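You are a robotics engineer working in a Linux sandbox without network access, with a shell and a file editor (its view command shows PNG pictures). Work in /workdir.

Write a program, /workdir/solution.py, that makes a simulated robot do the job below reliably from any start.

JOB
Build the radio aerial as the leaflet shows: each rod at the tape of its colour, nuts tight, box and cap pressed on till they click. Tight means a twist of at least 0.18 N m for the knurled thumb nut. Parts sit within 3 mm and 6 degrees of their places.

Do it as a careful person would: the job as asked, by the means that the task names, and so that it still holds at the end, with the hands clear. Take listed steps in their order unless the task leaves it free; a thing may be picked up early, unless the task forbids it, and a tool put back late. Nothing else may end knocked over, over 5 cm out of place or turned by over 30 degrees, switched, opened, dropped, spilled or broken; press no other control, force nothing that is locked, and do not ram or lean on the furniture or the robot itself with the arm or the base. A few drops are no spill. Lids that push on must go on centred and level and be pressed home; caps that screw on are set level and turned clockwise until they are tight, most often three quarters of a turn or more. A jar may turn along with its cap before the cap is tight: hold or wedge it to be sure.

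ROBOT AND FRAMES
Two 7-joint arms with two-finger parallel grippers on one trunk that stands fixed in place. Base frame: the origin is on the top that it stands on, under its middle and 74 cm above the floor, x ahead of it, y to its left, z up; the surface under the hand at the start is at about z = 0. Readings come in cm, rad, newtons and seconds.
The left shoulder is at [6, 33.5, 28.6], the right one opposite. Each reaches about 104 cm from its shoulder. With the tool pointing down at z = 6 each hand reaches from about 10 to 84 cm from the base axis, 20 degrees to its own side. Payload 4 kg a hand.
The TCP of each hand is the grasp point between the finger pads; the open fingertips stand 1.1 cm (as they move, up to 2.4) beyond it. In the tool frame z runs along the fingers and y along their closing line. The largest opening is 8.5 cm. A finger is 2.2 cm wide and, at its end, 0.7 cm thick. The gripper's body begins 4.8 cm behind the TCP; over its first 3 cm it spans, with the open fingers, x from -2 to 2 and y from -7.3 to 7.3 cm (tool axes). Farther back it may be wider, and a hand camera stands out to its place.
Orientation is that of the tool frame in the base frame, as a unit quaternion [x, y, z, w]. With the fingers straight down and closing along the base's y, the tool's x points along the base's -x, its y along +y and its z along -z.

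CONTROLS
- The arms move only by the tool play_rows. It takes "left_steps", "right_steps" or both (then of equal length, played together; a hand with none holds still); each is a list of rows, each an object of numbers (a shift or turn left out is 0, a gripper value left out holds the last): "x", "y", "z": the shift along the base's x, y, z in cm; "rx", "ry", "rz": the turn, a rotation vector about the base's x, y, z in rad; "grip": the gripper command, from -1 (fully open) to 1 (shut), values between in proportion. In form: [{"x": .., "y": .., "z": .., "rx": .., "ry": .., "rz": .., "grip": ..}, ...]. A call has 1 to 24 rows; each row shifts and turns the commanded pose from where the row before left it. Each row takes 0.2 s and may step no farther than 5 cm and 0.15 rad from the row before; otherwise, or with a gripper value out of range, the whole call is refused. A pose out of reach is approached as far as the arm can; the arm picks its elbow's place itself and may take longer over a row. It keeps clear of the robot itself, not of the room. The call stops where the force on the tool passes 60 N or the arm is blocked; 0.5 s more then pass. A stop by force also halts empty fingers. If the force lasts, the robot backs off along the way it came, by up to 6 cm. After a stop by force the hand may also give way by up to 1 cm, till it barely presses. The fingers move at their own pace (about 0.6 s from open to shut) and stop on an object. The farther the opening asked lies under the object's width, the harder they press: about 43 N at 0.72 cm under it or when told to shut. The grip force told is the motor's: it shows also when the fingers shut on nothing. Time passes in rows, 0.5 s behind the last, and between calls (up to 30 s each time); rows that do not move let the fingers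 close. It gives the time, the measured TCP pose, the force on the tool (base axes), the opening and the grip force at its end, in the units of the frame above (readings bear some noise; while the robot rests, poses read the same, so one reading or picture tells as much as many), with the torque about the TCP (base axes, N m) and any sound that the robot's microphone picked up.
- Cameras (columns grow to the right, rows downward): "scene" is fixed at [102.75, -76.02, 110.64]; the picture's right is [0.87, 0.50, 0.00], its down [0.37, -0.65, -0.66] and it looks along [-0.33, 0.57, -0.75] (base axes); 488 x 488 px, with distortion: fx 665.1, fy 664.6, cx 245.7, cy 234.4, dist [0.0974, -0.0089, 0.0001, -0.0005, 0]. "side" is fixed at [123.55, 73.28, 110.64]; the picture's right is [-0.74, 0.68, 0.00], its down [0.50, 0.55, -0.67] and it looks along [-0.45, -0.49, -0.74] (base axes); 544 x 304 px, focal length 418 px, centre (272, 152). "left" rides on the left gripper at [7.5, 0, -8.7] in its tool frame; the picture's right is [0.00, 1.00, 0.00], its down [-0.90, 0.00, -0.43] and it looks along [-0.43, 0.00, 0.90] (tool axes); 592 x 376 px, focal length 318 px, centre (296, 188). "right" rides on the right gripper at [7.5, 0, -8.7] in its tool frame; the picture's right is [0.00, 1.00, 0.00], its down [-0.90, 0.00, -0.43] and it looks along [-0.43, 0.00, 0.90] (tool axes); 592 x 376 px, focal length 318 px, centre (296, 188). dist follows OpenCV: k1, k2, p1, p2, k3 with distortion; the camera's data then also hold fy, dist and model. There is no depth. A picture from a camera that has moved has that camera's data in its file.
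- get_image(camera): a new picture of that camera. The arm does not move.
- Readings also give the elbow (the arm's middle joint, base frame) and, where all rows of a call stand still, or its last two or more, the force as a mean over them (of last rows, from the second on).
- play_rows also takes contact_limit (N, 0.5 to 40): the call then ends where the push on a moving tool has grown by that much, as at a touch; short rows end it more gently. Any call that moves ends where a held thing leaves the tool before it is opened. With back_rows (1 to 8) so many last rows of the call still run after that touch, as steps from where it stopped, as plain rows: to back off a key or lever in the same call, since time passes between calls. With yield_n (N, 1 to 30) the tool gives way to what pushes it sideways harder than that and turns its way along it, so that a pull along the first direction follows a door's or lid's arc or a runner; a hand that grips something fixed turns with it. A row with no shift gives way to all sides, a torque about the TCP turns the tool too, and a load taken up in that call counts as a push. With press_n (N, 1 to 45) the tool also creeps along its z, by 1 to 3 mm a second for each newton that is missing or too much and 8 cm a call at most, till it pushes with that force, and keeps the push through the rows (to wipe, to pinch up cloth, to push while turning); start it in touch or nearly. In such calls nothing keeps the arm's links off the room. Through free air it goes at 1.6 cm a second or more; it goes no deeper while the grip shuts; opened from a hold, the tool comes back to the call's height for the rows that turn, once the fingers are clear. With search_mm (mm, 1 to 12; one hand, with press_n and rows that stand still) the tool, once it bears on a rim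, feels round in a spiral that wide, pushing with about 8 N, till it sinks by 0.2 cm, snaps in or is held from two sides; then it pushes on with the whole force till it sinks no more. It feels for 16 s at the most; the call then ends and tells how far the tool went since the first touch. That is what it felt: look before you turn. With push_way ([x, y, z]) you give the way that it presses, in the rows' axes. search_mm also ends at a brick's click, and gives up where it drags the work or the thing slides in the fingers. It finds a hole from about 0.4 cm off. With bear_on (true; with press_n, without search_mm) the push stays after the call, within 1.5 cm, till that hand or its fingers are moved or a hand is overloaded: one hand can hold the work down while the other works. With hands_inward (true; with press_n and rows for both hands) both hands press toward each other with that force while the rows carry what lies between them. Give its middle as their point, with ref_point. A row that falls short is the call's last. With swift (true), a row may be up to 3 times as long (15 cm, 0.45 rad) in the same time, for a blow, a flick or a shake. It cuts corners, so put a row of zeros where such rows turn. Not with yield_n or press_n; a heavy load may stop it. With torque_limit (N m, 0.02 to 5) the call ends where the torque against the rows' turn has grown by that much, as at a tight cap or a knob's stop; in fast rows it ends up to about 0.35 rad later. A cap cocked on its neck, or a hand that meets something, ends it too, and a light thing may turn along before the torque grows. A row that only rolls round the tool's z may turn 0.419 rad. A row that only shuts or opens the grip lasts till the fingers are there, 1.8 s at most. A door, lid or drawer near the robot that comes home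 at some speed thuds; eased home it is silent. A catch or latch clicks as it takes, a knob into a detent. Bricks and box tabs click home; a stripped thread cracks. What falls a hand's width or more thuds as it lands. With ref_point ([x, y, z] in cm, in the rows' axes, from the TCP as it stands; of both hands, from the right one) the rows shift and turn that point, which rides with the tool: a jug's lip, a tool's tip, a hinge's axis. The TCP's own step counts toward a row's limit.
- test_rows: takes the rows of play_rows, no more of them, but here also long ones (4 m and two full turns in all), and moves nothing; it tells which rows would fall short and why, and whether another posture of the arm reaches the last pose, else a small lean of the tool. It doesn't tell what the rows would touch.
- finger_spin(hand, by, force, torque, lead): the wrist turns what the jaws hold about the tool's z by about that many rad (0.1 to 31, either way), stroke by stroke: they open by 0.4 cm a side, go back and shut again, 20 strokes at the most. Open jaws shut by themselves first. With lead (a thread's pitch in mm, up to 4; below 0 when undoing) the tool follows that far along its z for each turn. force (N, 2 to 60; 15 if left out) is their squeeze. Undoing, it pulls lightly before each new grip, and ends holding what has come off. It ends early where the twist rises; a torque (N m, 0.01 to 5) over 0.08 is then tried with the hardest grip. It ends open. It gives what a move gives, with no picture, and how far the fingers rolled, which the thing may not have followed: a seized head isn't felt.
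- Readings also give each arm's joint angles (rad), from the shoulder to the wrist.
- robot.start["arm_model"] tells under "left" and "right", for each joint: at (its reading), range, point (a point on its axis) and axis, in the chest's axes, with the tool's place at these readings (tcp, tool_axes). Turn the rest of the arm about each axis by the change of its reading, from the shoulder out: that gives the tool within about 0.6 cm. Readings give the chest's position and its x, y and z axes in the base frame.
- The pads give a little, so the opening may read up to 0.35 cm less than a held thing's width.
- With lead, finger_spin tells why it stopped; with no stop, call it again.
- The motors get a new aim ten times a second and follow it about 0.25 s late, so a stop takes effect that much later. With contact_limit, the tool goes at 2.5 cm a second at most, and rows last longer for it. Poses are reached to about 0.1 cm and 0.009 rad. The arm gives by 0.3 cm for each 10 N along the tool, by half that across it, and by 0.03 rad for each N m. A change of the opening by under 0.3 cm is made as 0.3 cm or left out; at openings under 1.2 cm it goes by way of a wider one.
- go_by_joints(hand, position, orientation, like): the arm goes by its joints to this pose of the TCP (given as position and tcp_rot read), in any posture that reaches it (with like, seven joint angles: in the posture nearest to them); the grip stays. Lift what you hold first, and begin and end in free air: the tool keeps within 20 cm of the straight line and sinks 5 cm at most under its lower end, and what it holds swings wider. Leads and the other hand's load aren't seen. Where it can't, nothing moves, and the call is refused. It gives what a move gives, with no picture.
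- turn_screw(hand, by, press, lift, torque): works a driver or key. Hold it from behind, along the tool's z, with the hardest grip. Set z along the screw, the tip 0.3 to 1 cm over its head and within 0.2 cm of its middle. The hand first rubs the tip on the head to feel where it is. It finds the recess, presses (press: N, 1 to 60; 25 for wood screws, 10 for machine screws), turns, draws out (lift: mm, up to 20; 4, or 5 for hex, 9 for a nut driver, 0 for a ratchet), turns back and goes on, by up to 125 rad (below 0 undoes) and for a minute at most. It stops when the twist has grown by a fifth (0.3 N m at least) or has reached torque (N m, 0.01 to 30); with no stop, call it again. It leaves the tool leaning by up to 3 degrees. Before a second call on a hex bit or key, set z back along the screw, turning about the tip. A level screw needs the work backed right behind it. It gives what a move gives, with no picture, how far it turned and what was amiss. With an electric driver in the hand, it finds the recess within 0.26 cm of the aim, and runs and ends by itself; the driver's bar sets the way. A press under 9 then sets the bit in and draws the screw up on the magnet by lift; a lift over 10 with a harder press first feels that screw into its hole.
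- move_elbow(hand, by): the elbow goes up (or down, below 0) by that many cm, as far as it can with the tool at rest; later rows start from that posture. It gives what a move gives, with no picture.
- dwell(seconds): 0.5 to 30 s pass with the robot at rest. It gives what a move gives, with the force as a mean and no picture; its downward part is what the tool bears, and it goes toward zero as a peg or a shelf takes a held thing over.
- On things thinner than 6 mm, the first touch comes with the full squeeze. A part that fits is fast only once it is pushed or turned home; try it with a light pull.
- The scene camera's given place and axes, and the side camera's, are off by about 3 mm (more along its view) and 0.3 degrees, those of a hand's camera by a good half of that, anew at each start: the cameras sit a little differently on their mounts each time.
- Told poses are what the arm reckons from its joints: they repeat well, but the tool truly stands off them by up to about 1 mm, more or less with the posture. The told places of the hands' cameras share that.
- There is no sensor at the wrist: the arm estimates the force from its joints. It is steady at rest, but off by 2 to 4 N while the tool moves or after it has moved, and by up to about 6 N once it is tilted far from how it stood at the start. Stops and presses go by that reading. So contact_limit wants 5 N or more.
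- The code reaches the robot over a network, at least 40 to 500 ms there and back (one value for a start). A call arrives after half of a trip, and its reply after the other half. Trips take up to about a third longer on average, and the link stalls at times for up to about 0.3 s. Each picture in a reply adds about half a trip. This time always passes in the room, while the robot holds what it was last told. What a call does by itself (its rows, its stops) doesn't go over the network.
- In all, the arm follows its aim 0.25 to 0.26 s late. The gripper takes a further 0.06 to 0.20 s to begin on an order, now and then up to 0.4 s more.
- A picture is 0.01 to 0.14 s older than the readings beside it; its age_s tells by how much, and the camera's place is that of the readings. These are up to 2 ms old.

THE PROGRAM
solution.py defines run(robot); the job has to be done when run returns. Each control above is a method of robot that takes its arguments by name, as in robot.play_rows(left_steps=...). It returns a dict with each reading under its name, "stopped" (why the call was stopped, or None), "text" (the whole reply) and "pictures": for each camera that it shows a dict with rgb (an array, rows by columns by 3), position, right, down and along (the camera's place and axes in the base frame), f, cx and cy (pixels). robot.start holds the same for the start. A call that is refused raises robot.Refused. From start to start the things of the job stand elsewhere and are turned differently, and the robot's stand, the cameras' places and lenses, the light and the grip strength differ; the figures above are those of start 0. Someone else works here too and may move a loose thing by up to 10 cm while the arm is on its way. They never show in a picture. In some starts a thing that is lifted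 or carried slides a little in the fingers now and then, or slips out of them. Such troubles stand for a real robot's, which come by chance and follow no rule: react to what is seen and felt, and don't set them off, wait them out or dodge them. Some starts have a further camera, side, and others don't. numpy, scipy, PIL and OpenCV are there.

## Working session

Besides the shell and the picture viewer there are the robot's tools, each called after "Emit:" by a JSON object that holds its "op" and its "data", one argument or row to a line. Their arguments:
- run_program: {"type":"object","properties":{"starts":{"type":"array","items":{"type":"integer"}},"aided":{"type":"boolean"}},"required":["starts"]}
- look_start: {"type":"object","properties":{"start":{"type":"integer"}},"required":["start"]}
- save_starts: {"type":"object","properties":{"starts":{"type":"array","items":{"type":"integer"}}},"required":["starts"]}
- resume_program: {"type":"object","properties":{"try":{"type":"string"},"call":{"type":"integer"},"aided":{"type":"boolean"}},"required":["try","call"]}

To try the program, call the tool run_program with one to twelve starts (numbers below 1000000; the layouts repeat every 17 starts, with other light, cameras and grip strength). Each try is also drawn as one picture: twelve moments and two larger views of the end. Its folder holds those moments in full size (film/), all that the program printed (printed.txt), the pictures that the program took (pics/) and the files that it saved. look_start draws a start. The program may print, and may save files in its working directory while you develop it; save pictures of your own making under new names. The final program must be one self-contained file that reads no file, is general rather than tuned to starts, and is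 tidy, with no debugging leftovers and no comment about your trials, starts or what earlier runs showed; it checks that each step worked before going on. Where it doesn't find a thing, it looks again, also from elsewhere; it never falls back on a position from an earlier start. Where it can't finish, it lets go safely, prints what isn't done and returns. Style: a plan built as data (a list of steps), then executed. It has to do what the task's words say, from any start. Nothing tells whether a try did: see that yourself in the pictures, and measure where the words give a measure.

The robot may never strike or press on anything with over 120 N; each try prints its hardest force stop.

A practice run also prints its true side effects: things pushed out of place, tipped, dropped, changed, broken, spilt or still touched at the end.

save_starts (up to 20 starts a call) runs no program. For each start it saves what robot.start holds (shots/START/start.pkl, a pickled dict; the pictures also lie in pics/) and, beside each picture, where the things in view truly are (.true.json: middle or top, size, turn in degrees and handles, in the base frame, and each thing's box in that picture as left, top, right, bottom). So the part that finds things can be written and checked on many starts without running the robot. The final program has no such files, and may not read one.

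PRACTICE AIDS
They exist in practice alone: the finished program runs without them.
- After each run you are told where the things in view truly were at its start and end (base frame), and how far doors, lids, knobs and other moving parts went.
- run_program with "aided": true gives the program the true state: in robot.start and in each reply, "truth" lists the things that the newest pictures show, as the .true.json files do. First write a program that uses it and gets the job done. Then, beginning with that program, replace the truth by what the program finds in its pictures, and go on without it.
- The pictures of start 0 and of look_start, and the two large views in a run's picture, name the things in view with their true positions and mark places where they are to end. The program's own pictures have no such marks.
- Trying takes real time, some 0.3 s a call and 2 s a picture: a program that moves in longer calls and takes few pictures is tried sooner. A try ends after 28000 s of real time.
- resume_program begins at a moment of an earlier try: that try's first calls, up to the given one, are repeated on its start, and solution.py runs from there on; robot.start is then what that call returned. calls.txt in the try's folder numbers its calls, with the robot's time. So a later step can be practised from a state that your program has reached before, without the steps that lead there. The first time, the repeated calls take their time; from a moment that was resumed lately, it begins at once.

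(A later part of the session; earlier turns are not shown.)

```bash
cd /workdir && cat src/45_parts.py src/50_arm.py
```

```text
# ---------------------------------------------------------------- finding the parts

def ground(boom, points):
    """The height of what lies under these points: the board or the table."""
    return np.where((np.abs(apply(inverse(boom), points)[..., :2]) < BOARD_HALF).all(-1), BOARD_TOP, 0.0)


def set_down(kind, T, boom):
    """The pose raised or lowered till the part touches the ground."""
    points = apply(T, kind.shape.points)
    return shift(z=np.max(ground(boom, points) - points[:, 2])) @ T


def grounded(kind, T, boom, eye):
    """The pose moved along the line of sight till the part touches the ground."""
    sight = T[:3, 3] - eye
    return at(T, T[:3, 3] + sight * (set_down(kind, T, boom)[2, 3] - T[2, 3]) / min(sight[2], -1))


def board_edge(boom, place):
    """How far a place lies outside the board (below 0: inside), and the way out over the nearest edge."""
    local = apply(inverse(boom), place)[:2]
    outside = np.abs(local) - BOARD_HALF
    axis = int(np.argmax(outside))
    return outside[axis], boom[:3, axis] * np.sign(local[axis])


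def blur(image, sigma):
    small = max(1, int(sigma / 3))
    size = image.shape[1::-1]
    image = cv2.resize(image.astype(np.float32), None, fx=1 / small, fy=1 / small, interpolation=cv2.INTER_AREA)
    return cv2.resize(cv2.GaussianBlur(image, (0, 0), sigma / small), size, interpolation=cv2.INTER_LINEAR)


def hull(mask):
    filled = np.zeros(mask.shape, np.uint8)
    if mask.any():
        cv2.fillConvexPoly(filled, cv2.convexHull(cv2.findNonZero(mask)), 1)
    return filled > 0


class Colours:
    """How much each pixel stands out from the board or the table as dark, grey, gold or orange."""

    def __init__(self, view, boom, known):
        columns, rows = ((np.arange(n) - c) / f for n, c, f in zip(view.size, view.centre, view.focal))
        camera = inverse(boom) @ view.pose
        rays = (grid(columns, rows, 1) @ camera[:3, :3].T).astype(np.float32)
        reach = (0.5 - camera[2, 3]) / np.minimum(rays[..., 2], -1e-3)
        x, y = (camera[i, 3] + reach * rays[..., i] for i in (0, 1))
        outside = np.maximum(np.abs(x) - BOARD_HALF[0], np.abs(y) - BOARD_HALF[1])
        self.free = ~view.cover(known + view.blinds, 2)
        self.open = self.free & (y > -BOARD_HALF[1] - 4) & (reach < 80) & (outside < np.where(x > 12, 8, 28))
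        self.scale = view.focal[0] / (camera[2, 3] + 2)
        light = np.log(cv2.GaussianBlur(view.rgb, (0, 0), 0.8) + 12)
        warmth = light[..., 0] - light[..., 2]
        hue = (light[..., 1] - light[..., 2]) / np.maximum(warmth, 0.1)
        dark, grey, warm = np.ones((3,) + x.shape, np.float32)
        table = (outside > 0.8) & ((light @ (-0.5, 1, -0.5) > 0.01) | (light.min(-1) > 5.5))
        top, floor = outside < 0, 0
        for zone, mine, dim in ((outside < -0.6, outside < 0.8, 0.05), (table, outside > -0.6, 0.45)):
            change = light - self.background(light, zone & self.open)
            brighter, warmer, pinker = change.mean(-1), change[..., 0] - change[..., 2], blur(change @ (0.5, -1, 0.5), 1.2)
            plain = zone & self.open & (norm(change) < 0.25) & (light.mean(-1) > floor)
            floor = np.median(light[plain][::7].mean(-1)) if plain.any() else 0
            top |= plain
            darker = ramp(brighter, -dim, -dim - 0.2) * (0.2 + 0.8 * ramp(pinker, 0.01, 0.03))     # a shadow keeps its hue
            paler = ramp(pinker, 0.02, 0.07) * ramp(brighter, -0.7, -0.45) if zone is table else ramp(brighter + warmer, 0.1, 0.35)
            for found, value in ((dark, darker), (grey, paler), (warm, ramp(warmth, 0.35, 0.6) * ramp(warmer, 0.15, 0.45))):
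                found[mine] = np.minimum(found, value)[mine]
        self.open &= hull(cv2.morphologyEx(top.astype(np.uint8), cv2.MORPH_OPEN, disc(7)))
        dark, grey = dark * (1 - warm), grey * ramp(warmth, 0.8, 0.6)
        self.maps = {"dark": np.maximum(dark, 0.7 * grey), "grey": np.maximum(grey, 0.5 * dark),     # both shine or lie in shade
                     "gold": warm * ramp(hue, 0.55, 0.7), "orange": warm * ramp(hue, 0.8, 0.6)}

    def background(self, light, zone):
        if zone.sum() < 200:
            return light
        back = np.median(light[zone][::7], axis=0)
        for sigma, tolerance in ((8, 0.9), (4, 0.45), (2.5, 0.3)):
            change = light - back
            weight = zone * np.exp(-(np.square(norm(change)) + np.square(change @ (2.5, -5, 2.5))) / tolerance ** 2)
            back = ((blur(light * weight[..., None], sigma * self.scale) + 0.01 * back)
                    / (blur(weight, sigma * self.scale)[..., None] + 0.01))
        return back

    def spots(self, kind, taken):
        """Pixels where a patch of this kind's colour and size stands by itself, the clearest first."""
        patch, size = self.maps[kind.colour] * self.open * ~taken, np.mean(kind.size) * self.scale
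        score = blur(patch, 0.25 * size) - 1.1 * blur(patch, 0.9 * size)
        rows, columns = np.nonzero((score > 0.25) & (score >= cv2.dilate(score, np.ones((int(size),) * 2))))
        return sorted(zip(score[rows, columns], zip(columns, rows)), reverse=True)

    def fill(self, kind, mask):
        """How much of a part's patch has its colour."""
        inside = mask & self.open
        return float(self.maps[kind.colour][inside].sum() / max(inside.sum(), 0.5 * mask.sum(), 1))


def rests(kind):
    """The ways that a part can lie flat, upright first."""
    yaws = np.arange(0, 2 * np.pi, np.pi / 10)
    if kind.round:
        return [np.eye(4), turn(np.pi * X)] + [turn(a * Z) @ turn(np.pi / 2 * X) for a in yaws]
    level = [turn(a * Z) @ T for T in (np.eye(4), turn(np.pi * X))[:1 if kind is BOX else 2] for a in yaws[:10]]
    return level + [turn(a * Z) @ turn(np.pi / 2 * axis) for axis in (X, Y) for a in yaws]


def flattened(kind, T):
    """The nearest way of lying flat."""
    up = T[2, :3]
    if kind.round and abs(up[2]) < 0.7:
        face = up * (1, 1, 0)
    else:
        axis = 2 if kind.round else np.argmax(np.abs(up))
        face = np.eye(3)[axis] * np.sign(up[axis])
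    return at(turn(swing(T[:3, :3] @ face, Z)) @ T, T[:3, 3])


def merit(found):
    return found.length * (found.share - CHANCE) * found.odds


def rank(found):
    """Of two poses that fit about equally well, the upright one is the likelier."""
    return merit(found) * (1.15 if tilt(found.pose) < 0.7 else 1 if tilt(found.pose) < 2.4 else 0.85)


def fit_part(kind, T, views, boom, blinds, reaches=(3, 3, 2, 2)):
    """A loose part's pose; it is taken to lie flat on the ground unless the pictures clearly speak against it."""
    free = fit(kind.shape, T, views, (1, 1, 0.2, 0.12, 0.12, 0.3), blinds, reaches, axes=np.eye(4))
    level = flattened(kind, free.pose)
    flat = fit(kind.shape, grounded(kind, level, boom, views[0].eye), views, (1, 1, 0.02, 0.003, 0.003, 0.3),
               blinds, (3, 2, 2), axes=np.eye(4))
    on_edge = -0.6 < board_edge(boom, free.pose[:3, 3])[0] < kind.shape.radius
    lean, dropped = norm(rotvec(level @ inverse(free.pose))), grounded(kind, free.pose, boom, views[0].eye)
    near_ground = abs(dropped[2, 3] - free.pose[2, 3]) < 0.7
    if merit(flat) > merit(free) * (0.6 if lean < 0.1 and near_ground else 0.97 if on_edge else 0.85):
        return flat
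    return Fit(dropped, free.share, free.length) if near_ground else Fit(free.pose, free.share, free.length, 0.6)


def around(T, far, angle):
    """Poses close by, from which a fit may find a better match."""
    return ([shift(*(side * far * way)) @ T for way in (X, Y) for side in (-1, 1)]
            + [at(turn(side * angle * way) @ T, T[:3, 3]) for way in (X, Y, Z) for side in (-1, 1)])


def search_part(kind, view, pixel, boom, blinds, leaning=False):
    """Tries the ways that a part can lie near this pixel, and gives the one that fits best."""
    middle = view.at_height(pixel, 2.0)
    scale = view.scale(middle)
    slack = 1 if scale < 10 else 2
    span = np.arange(-6, 7) * max(1.5, 0.075 * kind.shape.radius * scale)
    offsets = grid(span, span)[..., :2].reshape(-1, 1, 2)
    outside, way_out = board_edge(boom, middle)
    leans = [np.eye(4)]
    if leaning:
        leans += [turn(0.45 * np.array([np.cos(a), np.sin(a), 0])) for a in np.arange(6) * np.pi / 3]
    elif -1.5 < outside < kind.shape.radius + 0.5:
        leans += [turn(0.38 * np.cross(Z, way_out))]
    guesses = []
    for lean, rest in itertools.product(leans, rests(kind)):
        T = set_down(kind, at(lean @ rest, middle), boom)
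        T = at(T, view.at_height(pixel, T[2, 3]))
        uv, normal, length = view.trace(kind.shape.outline(apply(inverse(T), view.eye)), T)
        score = view.support(uv + offsets, normal, counted_once(uv, normal, length), slack)
        guesses.append((score.max(), at(T, view.at_height(pixel + offsets[score.argmax(), 0], T[2, 3]))))
    guesses.sort(key=lambda guess: -guess[0])
    upright = [T for _, T in guesses if tilt(T) < 0.7][:4]
    others = [T for _, T in guesses if tilt(T) >= 0.7][:5]
    fits = [fit_part(kind, T, [view], boom, blinds) for T in upright + others]
    if scale > 10:
        for start in sorted(fits, key=rank)[-2:]:
            fits += [fit_part(kind, T, [view], boom, blinds) for T in around(start.pose, 0.3, 0.15)]
    return max(fits, key=rank)


def level_along(direction, place):
    """A rod's pose without any roll."""
    along = direction / norm(direction)
    across = np.cross(along, Z) / norm(np.cross(along, Z))
    return pose(np.column_stack([across, along, np.cross(across, along)]), place)


def tips(kind, T):
    return apply(T, [(0, end * kind.size[1] / 2, 0) for end in (-1, 1)])


def in_notch(T, boom):
    """A rod's pose sunk into the rack's notch that it lies along, or None if there is none."""
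    local = inverse(boom) @ T
    if abs(local[1, 1]) > 0.997 and np.abs(local[0, 3] - NOTCHES).min() < 0.5 and norm(local[1:3, 3] - (0, NOTCH_HEIGHT)) < 1.2:
        return at(turn(swing(T[:3, 1], T[:3, 1] * (1, 1, 0))) @ T, (*T[:2, 3], NOTCH_HEIGHT))
    return None


def fit_rod(kind, T, view, boom, blinds, loose=1.0):
    """A rod's pose near a guess. Its height shows only with both tips in view, and its roll only at the block."""
    spread = loose * np.array((0.5, 0.5, 0.3, 0.02, 0.2, 0.03))
    racked = in_notch(T, boom)
    if racked is not None or not view.shows(tips(kind, T)).all():
        T, spread[2:4] = T if racked is None else racked, (0.003, 0.0005)
    fits = [fit(kind.shape, T @ turn(roll * Y), [view], spread, blinds, axes=level_along(T[:3, 1], T[:3, 3]))
            for roll in (0, -0.3, 0.3, -0.7, 0.7, -1.1, 1.1, np.pi / 2)]
    found = max(fits, key=merit)
    return found if found.pose[2, 2] > 0 else Fit(found.pose @ turn(np.pi * Y), found.share, found.length)


def search_rod(kind, view, hidden, boom, blinds):
    """Looks for the rod's two coloured tips, and fits it between them."""
    tints = tint(cv2.GaussianBlur(view.rgb, (0, 0), 1))
    likeness = tints @ (TINTS[kind.colour] / norm(TINTS[kind.colour]))
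    patch = (likeness > 0.33) & (likeness > 0.9 * norm(tints)) & ~hidden
    _, _, stats, centres = cv2.connectedComponentsWithStats(patch.astype(np.uint8))
    patches = [centre for centre, area in zip(centres[1:], stats[1:, cv2.CC_STAT_AREA])
               if 0.8 < area / view.scale(view.at_height(centre, 2.5)) ** 2 < 7]
    fits = []
    for pair in itertools.combinations(patches[:12], 2):
        apart = norm(view.at_height(pair[0], 0) - view.at_height(pair[1], 0))
        height = view.eye[2] * (1 - (kind.size[1] - 3.1) / apart)
        if -0.5 < height < 9:
            for slope in (0, -2, 2, -4, 4):
                a, b = (view.at_height(tip, max(height + end * slope, 0.5)) for tip, end in zip(pair, (-1, 1)))
                fits.append(fit_rod(kind, level_along(b - a, (a + b) / 2), view, boom, blinds, 2))
                if fits[-1].share > 0.6:
                    break
    return max(fits, key=merit, default=None)


# ---------------------------------------------------------------- the arms

DOWN = pose(np.diag([-1.0, 1.0, -1.0]))
UPPER_ARM, FOREARM, WRIST = 42.1, 31.4, 30.95
WIDEST = 8.5
SQUEEZE = 0.4   # how far under a part's width the fingers are told to go
TOUCH = 6.0     # N


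class Trouble(Exception):
    """Something did not go as meant; the step is taken up anew."""


def tool_at(stance):
    """A stance is the tool's place, its lean from straight down (a rotation vector) and its twist."""
    return at(turn(stance[3:6]) @ turn(stance[6] * Z) @ DOWN, stance[:3])


def stances_between(a, b, stride):
    count = int(np.ceil(max(norm(b[:3] - a[:3]) / stride, (norm(b[3:6] - a[3:6]) + abs(b[6] - a[6])) / 0.14, 1e-6)))
    return list(np.linspace(a, b, count + 1)[1:])


def rows_along(stances):
    tools = [tool_at(stance) for stance in stances]
    return [dict(zip(("x", "y", "z", "rx", "ry", "rz"), map(float, [*(b - a)[:3, 3], *rotvec(b @ inverse(a))])))
            for a, b in zip(tools, tools[1:])]


class Arm:
    """One arm with its hand and camera. The readings are shared between the arms."""

    def __init__(self, robot, name, readings):
        self.robot, self.name, self.readings = robot, name, readings
        self.side = 1 if name == "left" else -1
        self.shoulder = np.add(readings["chest position"], readings["arm_model"][name]["point"][1])
        self.clicked = False                # whether a click was heard while it pressed
        self.held = None                    # the part in the hand
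        self.grasp = None                   # the tool's pose in that part's frame
        self.camera_error = np.eye(4)
        self.offset = np.zeros(3)           # from the TCP's reading to its place as the camera's data give it
        self.calibrate(readings["pictures"][name])

    @property
    def tool(self):
        return pose(Rotation.from_quat(self.readings[self.name + "_tcp_rot"]).as_matrix(),
                    self.readings[self.name + "_position"] + self.offset)

    @property
    def opening(self):
        return round(float(np.clip(self.readings[self.name + "_gripper_width"], 0, WIDEST)), 1)

    @property
    def grips(self):
        return self.readings[self.name + "_gripper_force"] > 5

    def calibrate(self, picture):
        """Finds how the camera truly sits on the hand, from where it sees the finger pads."""
        view = View(picture)
        T, pads = view.pose @ inverse(MOUNT), make_pads(self.readings[self.name + "_gripper_width"])
        fits = [fit(pads, at(T, T[:3, 3] + view.pose[:3, :3] @ start), [view], (0.15, 0.15, 0.3, 0.002, 0.002, 0.002),
                    reaches=(6, 4, 3, 2, 2), prior=T, axes=view.pose)
                for start in itertools.product((-0.2, 0, 0.2), (-0.15, 0.15), (-0.8, -0.4, 0, 0.4, 0.8))]
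        best = max(fits, key=lambda f: f.share)
        if best.share > 0.7:
            self.camera_error = inverse(T) @ best.pose
        self.take(picture)

    def take(self, picture):
        T = View(picture).pose @ inverse(MOUNT)
        self.offset = T[:3, 3] - self.readings[self.name + "_position"]
        self.view = View(picture, T @ inverse(self.camera_error) @ inverse(T), [(make_hand(self.opening, False), T)])
        self.view.tool = T
        return self.view

    def picture(self):
        return self.robot.get_image(camera=self.name)["pictures"][self.name]

    def look(self):
        return self.take(self.picture())

    def call(self, control, **arguments):
        reply = getattr(self.robot, control)(**arguments)
        self.readings.update(reply)
        self.clicked |= any(sound in str(reply.get("heard")) for sound in ("snap", "click"))
        return reply["stopped"]

    def play(self, rows, **arguments):
        """Plays any number of rows, and tells why they were stopped, if they were."""
        for first in range(0, len(rows), 24):
            stopped = self.call("play_rows", **{self.name + "_steps": rows[first:first + 24]}, **arguments)
            if stopped:
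                return stopped
        return None

    def set_opening(self, opening):
        if opening == 0 or abs(opening - self.opening) > 0.25:
            self.play([{"grip": float(np.clip(1 - 2 * opening / WIDEST, -1, 1))}])

    def wrist(self, T):
        return T[:3, 3] - WRIST * T[:3, 2] - self.shoulder

    def stance(self, T, wound=2.75):
        """The stance for a tool pose; of the twists that give it, the one nearest to being so far wound."""
        lean = swing(-Z, T[:3, 2])
        level = turn(-lean) @ T @ DOWN
        middle = np.arctan2(*self.wrist(T)[1::-1]) + self.side * wound
        return np.array([*T[:3, 3], *lean, middle + wrap(np.arctan2(level[1, 0], level[0, 0]) - middle)])

    def now(self):
        return self.stance(self.tool, np.pi - self.readings[self.name + "_joint angles"][6])

    def elbow(self, T):
        wrist = self.wrist(T)
        far = norm(wrist)
        along = (UPPER_ARM ** 2 - FOREARM ** 2 + far ** 2) / (2 * far)
        up = Z - wrist * wrist[2] / far ** 2
        return wrist * along / far + up / norm(up) * np.sqrt(max(UPPER_ARM ** 2 - along ** 2, 0))

    def reaches(self, T, spare=0.0):
        """Whether the arm gets there with its elbow up, in front of its shoulder and away from its joints' ends."""
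        wrist = self.wrist(T)
        return (27 + spare < norm(wrist) < 72.3 - spare and norm(wrist[:2]) > 23 + spare and wrist[0] > -3
                and angle(wrist - self.elbow(T), T[:3, 2]) < 1.95)

    def twists_to(self, stance):
        wrist = self.wrist(tool_at(stance))
        return -0.15 < self.side * (stance[6] - np.arctan2(wrist[1], wrist[0])) < 5.5

    def drawn_in(self, stance):
        """The stance moved level, towards or away from the shoulder, till it is in reach."""
        wrist = self.wrist(tool_at(stance))
        flat = norm(wrist[:2])
        change = np.clip(flat, 28, np.sqrt(max(71.5 ** 2 - wrist[2] ** 2, 28 ** 2))) / flat - 1
        return stance + np.pad(wrist[:2] * change, (0, 5))

    def parking(self):
        way = self.side * 0.42
        return tool_at(np.array([*(self.shoulder[:2] + 42 * np.array([np.cos(way), np.sin(way)])), 38, 0, 0, 0, way + self.side * 1.4]))

    @property
    def contorted(self):
        joints = self.readings[self.name + "_joint angles"]
        return joints[1] < 0 or abs(joints[2]) > 1.6

    def straighten(self):
        """At the parking place, takes the usual posture with the elbow up."""
        T = self.parking()
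        self.call("go_by_joints", hand=self.name, position=T[:3, 3].tolist(), like=[-0.42, 0.3, 0, 1.3, 0, 1.5, np.pi - 1.4],
                  orientation=Rotation.from_matrix(T[:3, :3]).as_quat().tolist())

    def can_follow(self, stances):
        path = [self.now()]
        for stance in stances:
            path += list(np.linspace(path[-1], stance, 2 + int(abs(stance[6] - path[-1][6]) / 2))[1:])
        return "fall short" not in self.robot.test_rows(**{self.name + "_steps": rows_along(path)})["text"]

    def follow(self, stances, stride):
        """Goes through free air along these stances, with a halt at each sharp corner."""
        rows, last, heading = [], self.now(), None
        for stance in stances:
            if norm(stance - last) > 0.01:
                corner = heading is not None and angle(heading, stance - last) > 0.9
                rows += [{}] * corner + rows_along([last] + stances_between(last, stance, stride))
                last, heading = stance, stance - last
        stopped = self.play(rows and rows + [{}])
        self.check_hold()
        if stopped or norm(self.tool[:3, 3] - last[:3]) > 1:
            raise Trouble(f"the {self.name} arm did not get to its goal ({stopped or 'out of reach'})")

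    def near(self, T):
        stance, now = self.stance(T), self.now()
        stance[6] = now[6] + wrap(stance[6] - now[6])
        return stance

    def glide(self, T, stride=2.0):
        self.follow([self.near(T)], stride)

    def creep(self, T, stride=0.3):
        """Goes to a pose close by, gently, and stops at a touch. Gives the distance that is left."""
        self.play(rows_along([self.now()] + stances_between(self.now(), self.near(T), stride)), contact_limit=TOUCH)
        self.check_hold()
        return norm(T[:3, 3] - self.tool[:3, 3])

    def check_hold(self):
        if self.held and (not self.grips or self.opening < 0.3):
            part, self.held = self.held, None
            raise Trouble(f"the {part.kind.name} slipped out of the fingers")
```

```bash
cd /workdir && cat src/60_bench.py src/70_plan.py
```

```text
# ---------------------------------------------------------------- what is known about the bench

CLOSE = 28      # a look from nearer than this tells for sure how a part lies


class Bench:
    """Where the boom, the leaflet and the parts are."""

    def __init__(self, boom, leaflet):
        self.boom, self.leaflet = boom, leaflet
        self.loose = []
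        self.mounted = {}       # by step: the part's pose in the boom's frame

    def aerial(self, without=None):
        return [(BOOM, self.boom), (CRADLE, self.boom)] + [(step.kind.shape, self.boom @ T) for step, T in self.mounted.items()
                                                           if step is not without]

    def fixtures(self):
        return self.aerial() + [(RACK, self.boom), (LEAFLET, self.leaflet @ shift(y=-0.7) @ LEAFLET_LEAN),
                                (LEAFLET_STAND, self.leaflet), (POSTS, np.eye(4))]

    def blinds(self, part=None):
        """What may hide a part."""
        return self.aerial() + [other.solid for other in self.loose if other is not part and part is not None
                                and norm(other.place - part.place) < other.kind.shape.radius + part.kind.shape.radius + 2]

    def cloud(self, without=None, fixed=True):
        """Points all over what is in the way."""
        things = self.fixtures() * fixed + [part.solid for part in self.loose if part is not without]
        return np.vstack([np.zeros((0, 3))] + [apply(T, shape.skin) for shape, T in things])

    def room(self, shape, T, cloud):
        """How far a shape is from the cloud (2 at most), and how far it is above the ground."""
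        local = apply(inverse(T), cloud)
        near = local[((local > shape.bounds[0] - 2) & (local < shape.bounds[1] + 2)).all(1)]
        points = apply(T, shape.points)
        points = points[points[:, 2] < points[:, 2].min() + BOARD_TOP]
        return shape.distance(near).min(initial=2), np.min(points[:, 2] - ground(self.boom, points))

    def free_spots(self, part):
        """Places on the board with room all round, or for a rod the empty notches, each with the room that it has."""
        if part.kind.name == "rod":
            cloud = self.cloud(part, fixed=False)
            poses = [self.boom @ shift(x, 0, NOTCH_HEIGHT) for x in NOTCHES]
            return [(T[:3, 3], room) for T in poses if (room := self.room(part.kind.shape, T, cloud)[0]) > 1]
        cloud = self.cloud(part)
        cloud = cloud[cloud[:, 2] < 12][::3, :2]
        spots = apply(self.boom, grid(np.arange(-39, 20, 2), np.arange(-12, 12.1, 2), BOARD_TOP).reshape(-1, 3))
        return [(spot, room) for spot in spots if (room := norm(cloud - spot[:2]).min()) > 4]

    def track_boom(self, view, blinds=()):
        """Measures the boom anew where enough of it shows. Gives False if the picture speaks against it."""
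        blinds = self.aerial()[1:] + list(blinds)
        found = fit(BOOM, self.boom, [view], (0.5, 0.5, 0.02, 0.001, 0.001, 0.01), blinds, (4, 3, 2, 2), prior=self.level_boom())
        if found.share < 0.6:
            found = max(found, refit_boom(self.level_boom(), [view], blinds), key=lambda f: f.share)
        shown = found.length / view.scale(apply(self.boom, BOOM_TOP * Z))
        if found.share > 0.45 and shown > 6:
            self.boom = found.pose
        return found.share > 0.45 or shown < 15

    def level_boom(self):
        return shift(*self.boom[:2, 3]) @ turn(np.arctan2(self.boom[1, 0], self.boom[0, 0]) * Z)

    def in_sight(self, kind, T, view, blinds):
        """The share of a part's outline that the picture can show."""
        outline = kind.shape.outline(apply(inverse(T), view.eye))
        return view.shows(apply(T, outline[:, :3]), blinds).mean()

    def credible(self, kind, found, view, colours, blinds, familiar=False):
        """Whether a part's own edges and its colour bear out a fit. For a familiar part, clear edges will do."""
        least_share, least_fill, least_sum = kind.proof
        if kind.name == "rod":
            return found.share > least_share + 0.12 * (not familiar) and found.length > 8 * view.scale(found.pose[:3, 3])
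        outline = kind.shape.outline(apply(inverse(found.pose), view.eye))
        uv, normal, length = view.trace(outline, found.pose)
        length = counted_once(uv, normal, length)
        own = view.shows(apply(found.pose, outline[:, :3]), blinds) & (sample(colours.free.astype(np.uint8), uv[:, None])[:, 0] > 0)
        if length[own].sum() < (0.35 if familiar else 0.55) * length.sum():
            return False
        miss, clear = view.snap(uv[own], normal[own], 2)
        share = np.average(clear * np.exp(-0.5 * (miss / 0.7) ** 2), weights=length[own])
        fill = colours.fill(kind, view.cover([(kind.shape, found.pose)]))
        return (share > least_share and fill > least_fill and share + 0.7 * fill > least_sum) or (familiar and share > least_share + 0.05)

    def refit(self, part, view, colours, thorough):
        """A known part's pose in a new picture, or None if it isn't there."""
        kind, blinds = part.kind, self.blinds(part)
        if kind.name == "rod":
            found = fit_rod(kind, part.pose, view, self.boom, blinds)
        else:
            starts = [part.pose] + (around(part.pose, 0.3, 0.15) if thorough else [])
            found = max((fit_part(kind, T, [view], self.boom, blinds, (5, 4, 3, 2)) for T in starts), key=merit)
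            if thorough and (part.seen_from > CLOSE or found.share < 0.5):
                for leaning in (False, True):
                    other = search_part(kind, view, view.project(part.place), self.boom, blinds, leaning)
                    found = max(other, found, key=rank)
                    if found.share > 0.6:
                        break
        familiar = part.seen_from <= CLOSE and norm(found.pose[:3, 3] - part.place) < 0.6
        return found if self.credible(kind, found, view, colours, blinds, familiar) else None

    def update(self, view, target=None, held=()):
        """Checks the known parts against a picture, and takes in those that are new in it."""
        colours = Colours(view, self.boom, self.fixtures() + list(held))
        for part in list(self.loose):
            distance = norm(part.place - view.eye)
            shown = self.in_sight(part.kind, part.pose, view, self.blinds(part) + list(held))
            if part is not target and shown < (0.9 if part.kind.name == "rod" else 0.75):
                continue
            close = target is not None and norm(part.place - target.place) < 8 and part.seen_from > CLOSE
            found = self.refit(part, view, colours, part is target or close)
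            if found is None:
                if distance < 1.5 * part.seen_from or part is target:
                    self.loose.remove(part)
            elif part is target or distance < 1.2 * part.seen_from:
                part.pose = found.pose
                part.seen_from = distance if part is target or close or distance > CLOSE else part.seen_from
        for kind in RODS.values():
            if all(known.kind is not kind for known in self.loose + list(self.mounted)) and not held:
                hidden = view.cover([self.fixtures()[0]] + self.fixtures()[-3:] + view.blinds, 2)
                found = search_rod(kind, view, hidden, self.boom, self.aerial())
                if found and found.share > 0.55:
                    self.add(kind, found.pose, view)
        for kind in (BOX, NUT, CAP, SADDLE):
            if sum(step.kind is kind for step in self.mounted) < kind.count:
                self.discover(kind, view, colours)

    def discover(self, kind, view, colours):
        """Looks for new parts of a kind. A saddle has no colour of its own, so what was taken for one may prove to be another part."""
        def known():
            return [part for part in self.loose if kind is SADDLE or part.kind is not SADDLE]

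        for _, pixel in colours.spots(kind, view.cover([part.solid for part in known()], 2))[:6]:
            if all(part.distance_to(view.at_height(pixel, 2)) > 0.3 for part in known()):
                found = search_part(kind, view, np.array(pixel), self.boom, self.aerial())
                if self.credible(kind, found, view, colours, self.aerial()) and all(part.distance_to(found.pose[:3, 3]) > 0.3 for part in known()):
                    self.add(kind, found.pose, view)

    def add(self, kind, T, view):
        part = Part(kind, T, max(norm(T[:3, 3] - view.eye), CLOSE + 1))
        self.loose = [other for other in self.loose if other.kind is not SADDLE or part.distance_to(other.place) > 0.6] + [part]


# ---------------------------------------------------------------- planning moves

STAND_OFF = 5.5     # the hand halts this far behind a grasp to look once more


@dataclass(eq=False)
class Move:
    """One hand takes a part and sets it somewhere: on its seat if final, else on the board."""
    arm: Arm
    grasp: np.ndarray       # the tool's pose in the part's frame
    width: float
    opening: float
    goal: np.ndarray
    final: bool


def backed_off(T, by):
    return T @ shift(z=-by)


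def grasps(kind, T, off_centre):
    """The ways to hold a part that lies so: the tool's pose in its frame, the width held, and a cost."""
    if not kind.round:
        lines = [(side * np.eye(3)[axis], axis) for axis in kind.closing for side in (-1, 1)]
    else:
        level = np.arctan2(T[2, 0], -T[2, 1]) if abs(T[2, 2]) < 0.99 else 0.0
        lines = [(np.array([np.cos(level + a), np.sin(level + a), 0]), 0) for a in np.arange(12) * np.pi / 6]
    for (closing, axis), pitch in itertools.product(lines, wrap(np.arange(24) * np.pi / 12)):
        way = turn(pitch * closing)[:3, :3] @ -Z
        if (T[:3, :3] @ way)[2] < -0.45:
            width, across = kind.size[axis], np.cross(closing, way)
            for depth, aside in itertools.product(kind.depths, (0, -0.55, 0.55) if off_centre else (0,)):
                place = kind.hold * Z + (depth - fingertip(width)) * way + aside * across
                cost = 0.15 * kind.closing.index(axis) + 0.2 * kind.depths.index(depth) + abs(aside)
                yield pose(np.column_stack([across, closing, way]), place), width, abs(pitch), cost


def tube_grasps(T):
    """The ways to hold a rod beside its block, from any side, so as to shift or roll it."""
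    for roll, pitch in itertools.product(np.arange(24) * np.pi / 12, (0, -0.35, 0.35)):
        for side in (-1, 1):
            grasp = turn(roll * Y) @ turn(side * np.pi / 2 * Z) @ turn(pitch * Y) @ DOWN
            if (T @ grasp)[2, 2] < -0.6:
                for along, depth in itertools.product((-3.8, 3.8, -9, 9), (0.3, 0.1)):
                    yield at(grasp, along * Y + (depth - fingertip(TUBE)) * grasp[:3, 2]), TUBE, abs(pitch), 1 + 0.1 * abs(along) - depth


class Planner:
    """Finds the moves that bring one part nearer to its seat."""

    def __init__(self, bench, arms, active, part):
        self.bench, self.arms, self.active, self.part = bench, arms, active, part
        self.cloud = bench.cloud(part)
        self.tall = self.cloud[self.cloud[:, 2] > 12][::5]
        self.refusals = Counter()       # by arm and finality: the moves that the arm turned out not to reach

    def usable(self, arm, T, above):
        return arm.reaches(T, 0.4) and arm.reaches(above, 0.2) and arm.twists_to(arm.stance(T))

    def room(self, arm, T, width, opening):
        """The least room that the hand has as it comes in, closes and leaves; below 0 if it can't."""
        least = 2.0
        for hand, back in ((opening, 0), (width, 0), (opening, 1.5), (opening, 3.5), (opening, STAND_OFF)):
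            beside, above = self.bench.room(make_hand(round(hand, 1)), backed_off(T, back), self.cloud)
            least = min(least, beside - 0.15)
            if least < 0 or above < 0.18:
                return -1
        forearm = np.linspace(arm.wrist(T), arm.elbow(T), 6) + arm.shoulder
        return least if norm(forearm[:, None] - self.tall).min() > 8 else -1

    def moves(self, source, goals, final):
        """The moves from the source to one of the goals, the best first."""
        heap, rooms, order = [], {}, itertools.count()
        holds = list(grasps(self.part.kind, source, off_centre=source is self.part.pose and not final))
        if self.part.kind.name == "rod" and not final:
            holds += tube_grasps(source)
        for arm, (grasp, width, pitch, cost) in itertools.product(self.arms, holds):
            pick = source @ grasp
            if (final and pitch > 0.3) or not self.usable(arm, pick, backed_off(pick, STAND_OFF)):
                continue
            start = arm.stance(pick)
            cost += 1.5 * tilt(pick @ DOWN) + 0.06 * abs(start[6] - arm.now()[6]) + 0.3 * (arm is not self.active)
            for goal in goals:
                put = goal @ grasp
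                if put[2, 2] < -0.45 and self.usable(arm, put, shift(z=5) @ put):
                    rolled = abs(arm.stance(put)[6] - start[6]) * (1 if self.part.kind.name == "rod" else 0.08)
                    move = Move(arm, grasp, width, width + 1.6, goal, final)
                    heap.append((cost + (3 if final else 1) * tilt(put @ DOWN) + rolled, next(order), False, move))
        heapq.heapify(heap)
        while heap:
            cost, _, checked, move = heapq.heappop(heap)
            if self.refusals[move.arm, final] >= (5 if final else 12):
                continue
            if checked:
                yield move
                continue
            key = (move.arm, id(move.grasp))
            if key not in rooms:
                rooms[key] = max(((self.room(move.arm, source @ move.grasp, move.width, move.width + gap), gap) for gap in (1.6, 1.0, 0.7)),
                                 key=lambda found: min(found[0], 0.4) + 0.4 * found[1] * (found[0] >= 0))
            room, gap = rooms[key]
            if room >= 0 and self.room(move.arm, shift(z=0.15) @ move.goal @ move.grasp, move.width, move.width + 0.9) >= 0:
                move.opening = move.width + gap
                heapq.heappush(heap, (cost + 1.5 * max(0.8 - room, 0) + 0.5 * (1.6 - gap), next(order), True, move))

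    def spots(self, source, seat, count):
        """Free places on the way to the seat, some way apart from each other."""
        def detour(entry):
            spot, room = entry
            hands = [arm for arm in self.arms if arm.reaches(at(DOWN, spot + 9 * Z), 2)]
            serves = any(arm.reaches(at(DOWN, seat[:3, 3] + 7 * Z), 0.2) for arm in hands)
            return (0.3 * (norm(spot - source[:3, 3]) + norm(spot - seat[:3, 3])) - 3 * min(room, 9) - 6 * len(hands) + 100 * (not serves)
                    + 2 * max(board_edge(self.bench.boom, spot)[0] + 7, 0))
        chosen = []
        for spot, _ in sorted(self.bench.free_spots(self.part), key=detour):
            if len(chosen) < count and all(norm(spot - other) > 4.5 for other in chosen):
                chosen.append(spot)
        return chosen

    def lying(self, spot, rest):
        """The part on a spot, resting so, in all the ways that it can be turned there."""
        kind, boom = self.part.kind, self.bench.boom
        if kind.name == "rod":
            return [at(boom @ rest @ twin, spot) for twin in kind.twins()]
        return [set_down(kind, at(boom @ turn(yaw * Z) @ rest, spot), boom) for yaw in np.arange(12) * np.pi / 6]

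    def rests(self, stops):
        """The ways to set the part down, if so many stops are left before its seat."""
        if self.part.kind.name == "rod":
            return [turn(roll * Y) for roll in ((0, 0.4, -0.4) if stops == 1 else (0.9, -0.9, np.pi / 2))]
        return [np.eye(4)] if stops == 1 else [turn(np.pi / 2 * axis) for axis in (X, Y)]

    def as_it_lies(self, T):
        """The ways to set the part down that are most like this pose."""
        return self.rests(1) + self.rests(2) if self.part.kind.name == "rod" else [flattened(self.part.kind, inverse(self.bench.boom) @ T)]

    def routes(self, source, seat, stops, spots=None):
        """First moves of the routes that set the part down so many times before its seat."""
        if stops == 0:
            yield from self.moves(source, [seat @ twin for twin in self.part.kind.twins()], True)
            return
        for spot, rest in itertools.product(spots or self.spots(source, seat, 8 if stops == 1 else 3), self.rests(stops)):
            leads_on = {}
            for move in itertools.islice(self.moves(source, self.lying(spot, rest), False), 6):
                if id(move.goal) not in leads_on:
                    leads_on[id(move.goal)] = any(self.routes(move.goal, seat, stops - 1, [spot]))
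                if leads_on[id(move.goal)]:
                    yield move

    def first_moves(self, seat):
        for stops in range(3):
            yield from self.routes(self.part.pose, seat, stops)

    def resting_places(self, arm):
        """Poses on the board in which the arm can set down the part that it holds."""
        here = arm.tool @ inverse(arm.grasp)
        for spot, rest in itertools.product(self.spots(here, here, 8), self.as_it_lies(here)):
            for goal in sorted(self.lying(spot, rest), key=lambda goal: abs(arm.stance(goal @ arm.grasp)[6] - arm.now()[6])):
                T = shift(z=0.8) @ goal @ arm.grasp
                if T[2, 2] < -0.45 and self.usable(arm, T, shift(z=4) @ T) and self.room(arm, T, arm.opening, arm.opening + 1) >= 0:
                    yield goal

    def moves_aside(self):
        """Moves that set the part down elsewhere as it lies."""
        source = self.part.pose
        for spot, rest in itertools.product(self.spots(source, source, 8), self.as_it_lies(source)[:1]):
            if norm(spot - source[:3, 3]) > 4.5:
                yield from itertools.islice(self.moves(source, self.lying(spot, rest), False), 2)


def ways(arm, goal, boom):
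    """Paths of stances to a goal, from the shortest to the most roundabout."""
    start = arm.now()
    yield [goal]
    for height in (12, 15, 19, 25, 34):
        up, down = (arm.drawn_in(np.array([*s[:2], max(s[2], height), *s[3:]])) for s in (start, goal))
        yield [up, down, goal]
        middle = (up + down) / 2
        along = apply(inverse(boom), middle[:3])[0]
        for via in (middle[:2], apply(boom, along * X)[:2], apply(boom, (min(along, -32), 4, 0))[:2]):
            yield [up, arm.drawn_in(np.array([*via, *middle[2:]])), down, goal]


def low_way(start, goal, boom, is_clear):
    """A path for a load: in from the board's far edge, and no higher than the things below call for."""
    x, y, _ = apply(inverse(boom), start[:3])
    corners = [start] + [np.array([*apply(boom, (x, -8, 0))[:2], *start[2:]])] * (y < -10) + [goal]
    path = np.array([start] + [stance for a, b in zip(corners, corners[1:]) for stance in stances_between(a, b, 2.0)])
    for stance in path[1:-1]:
        stance[2] = next((z for z in np.arange(4, 22, 0.6) if is_clear(np.array([*stance[:2], z, *stance[3:]]))), 22)
    apart = np.abs(np.subtract.outer(np.arange(len(path)), np.arange(len(path))))
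    path[:, 2] = np.max(path[:, 2] - 2.0 * np.maximum(apart - 1, 0), axis=1)
    return list(path) + [goal]


def clear_way(bench, arm, goal, low=False):
    """The first path that keeps the hand and its load well clear of everything, or None."""
    cloud, hand = bench.cloud(), make_hand(arm.opening)

    def room(stance):
        T = tool_at(stance)
        rooms = [bench.room(hand, T, cloud)]
        if arm.held:
            rooms.append(bench.room(arm.held.kind.shape, T @ inverse(arm.grasp), cloud))
        return np.min(rooms, axis=0)

    start = arm.now()
    ends = [(stance, room(stance)) for stance in (start, goal)]

    def is_clear(stance):
        need = np.array([1.5, 2.5 if low else 5.5])
        for end, there in ends:
            need = np.minimum(need, there - 0.2 + 0.5 * max(norm(stance[:2] - end[:2]) - 2.5, 0))
        return (arm.reaches(tool_at(stance), -0.8) or norm(stance[:2] - start[:2]) < 5) and (room(stance) >= need).all()

    for way in itertools.chain([low_way(start, goal, bench.boom, is_clear)] if low else [], ways(arm, goal, bench.boom)):
        if all(is_clear(stance) for a, b in zip([start] + way, way) for stance in stances_between(a, b, 1.5)):
            return way
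    return None


def outlooks(bench, arms, liked, points, distance, variety=0):
    """Arms and tool poses from which the hand's camera shows all the points, the handiest first."""
    middle, cloud, found = points.mean(0), bench.cloud(), []
    blinds = bench.fixtures()[-3:] + bench.aerial()[:2] * (distance < 30)
    for arm, yaw, pitch, above in itertools.product(arms, np.arange(12) * np.pi / 6 + 0.2 * variety, (0, 0.22, 0.44, -0.2), (0.08, 0.3)):
        T = turn(yaw * Z) @ turn(pitch * Y) @ DOWN
        T = at(T, middle - apply(T @ MOUNT, distance * np.array([0, -np.sin(above), np.cos(above)])))
        stance = arm.stance(T)
        if arm.reaches(T, 0.5) and arm.twists_to(stance):
            view = arm.view.moved(T @ MOUNT, [(make_hand(WIDEST if distance > 30 else 6.0, False), T)])
            behind = apply(inverse(bench.boom), view.at_height(view.project(middle + (2 * Z - 1.5 * bench.boom[:3, 1])), 0))
            change = stance - arm.now()
            cost = (0.04 * norm(change[:3]) + 0.25 * abs(change[6]) * (variety == 0) + 0.7 * abs(pitch) + 1.5 * (arm is not liked)
                    + 4 * abs(angle(view.eye - middle, Z) - 0.25) + 0.6 * max(-BOARD_HALF[1] - 4 - behind[1], 0)
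                    + np.sin(yaw + 2.4 * variety) * (variety > 0) + 6 * (1 - view.shows(points, blinds, 10).mean()))
            found.append((cost, arm, T))
    for _, arm, T in sorted(found, key=lambda entry: entry[0]):
        beside, above = bench.room(make_hand(WIDEST), T, cloud)
        if beside > 1.5 and above > 6:
            yield arm, T
```

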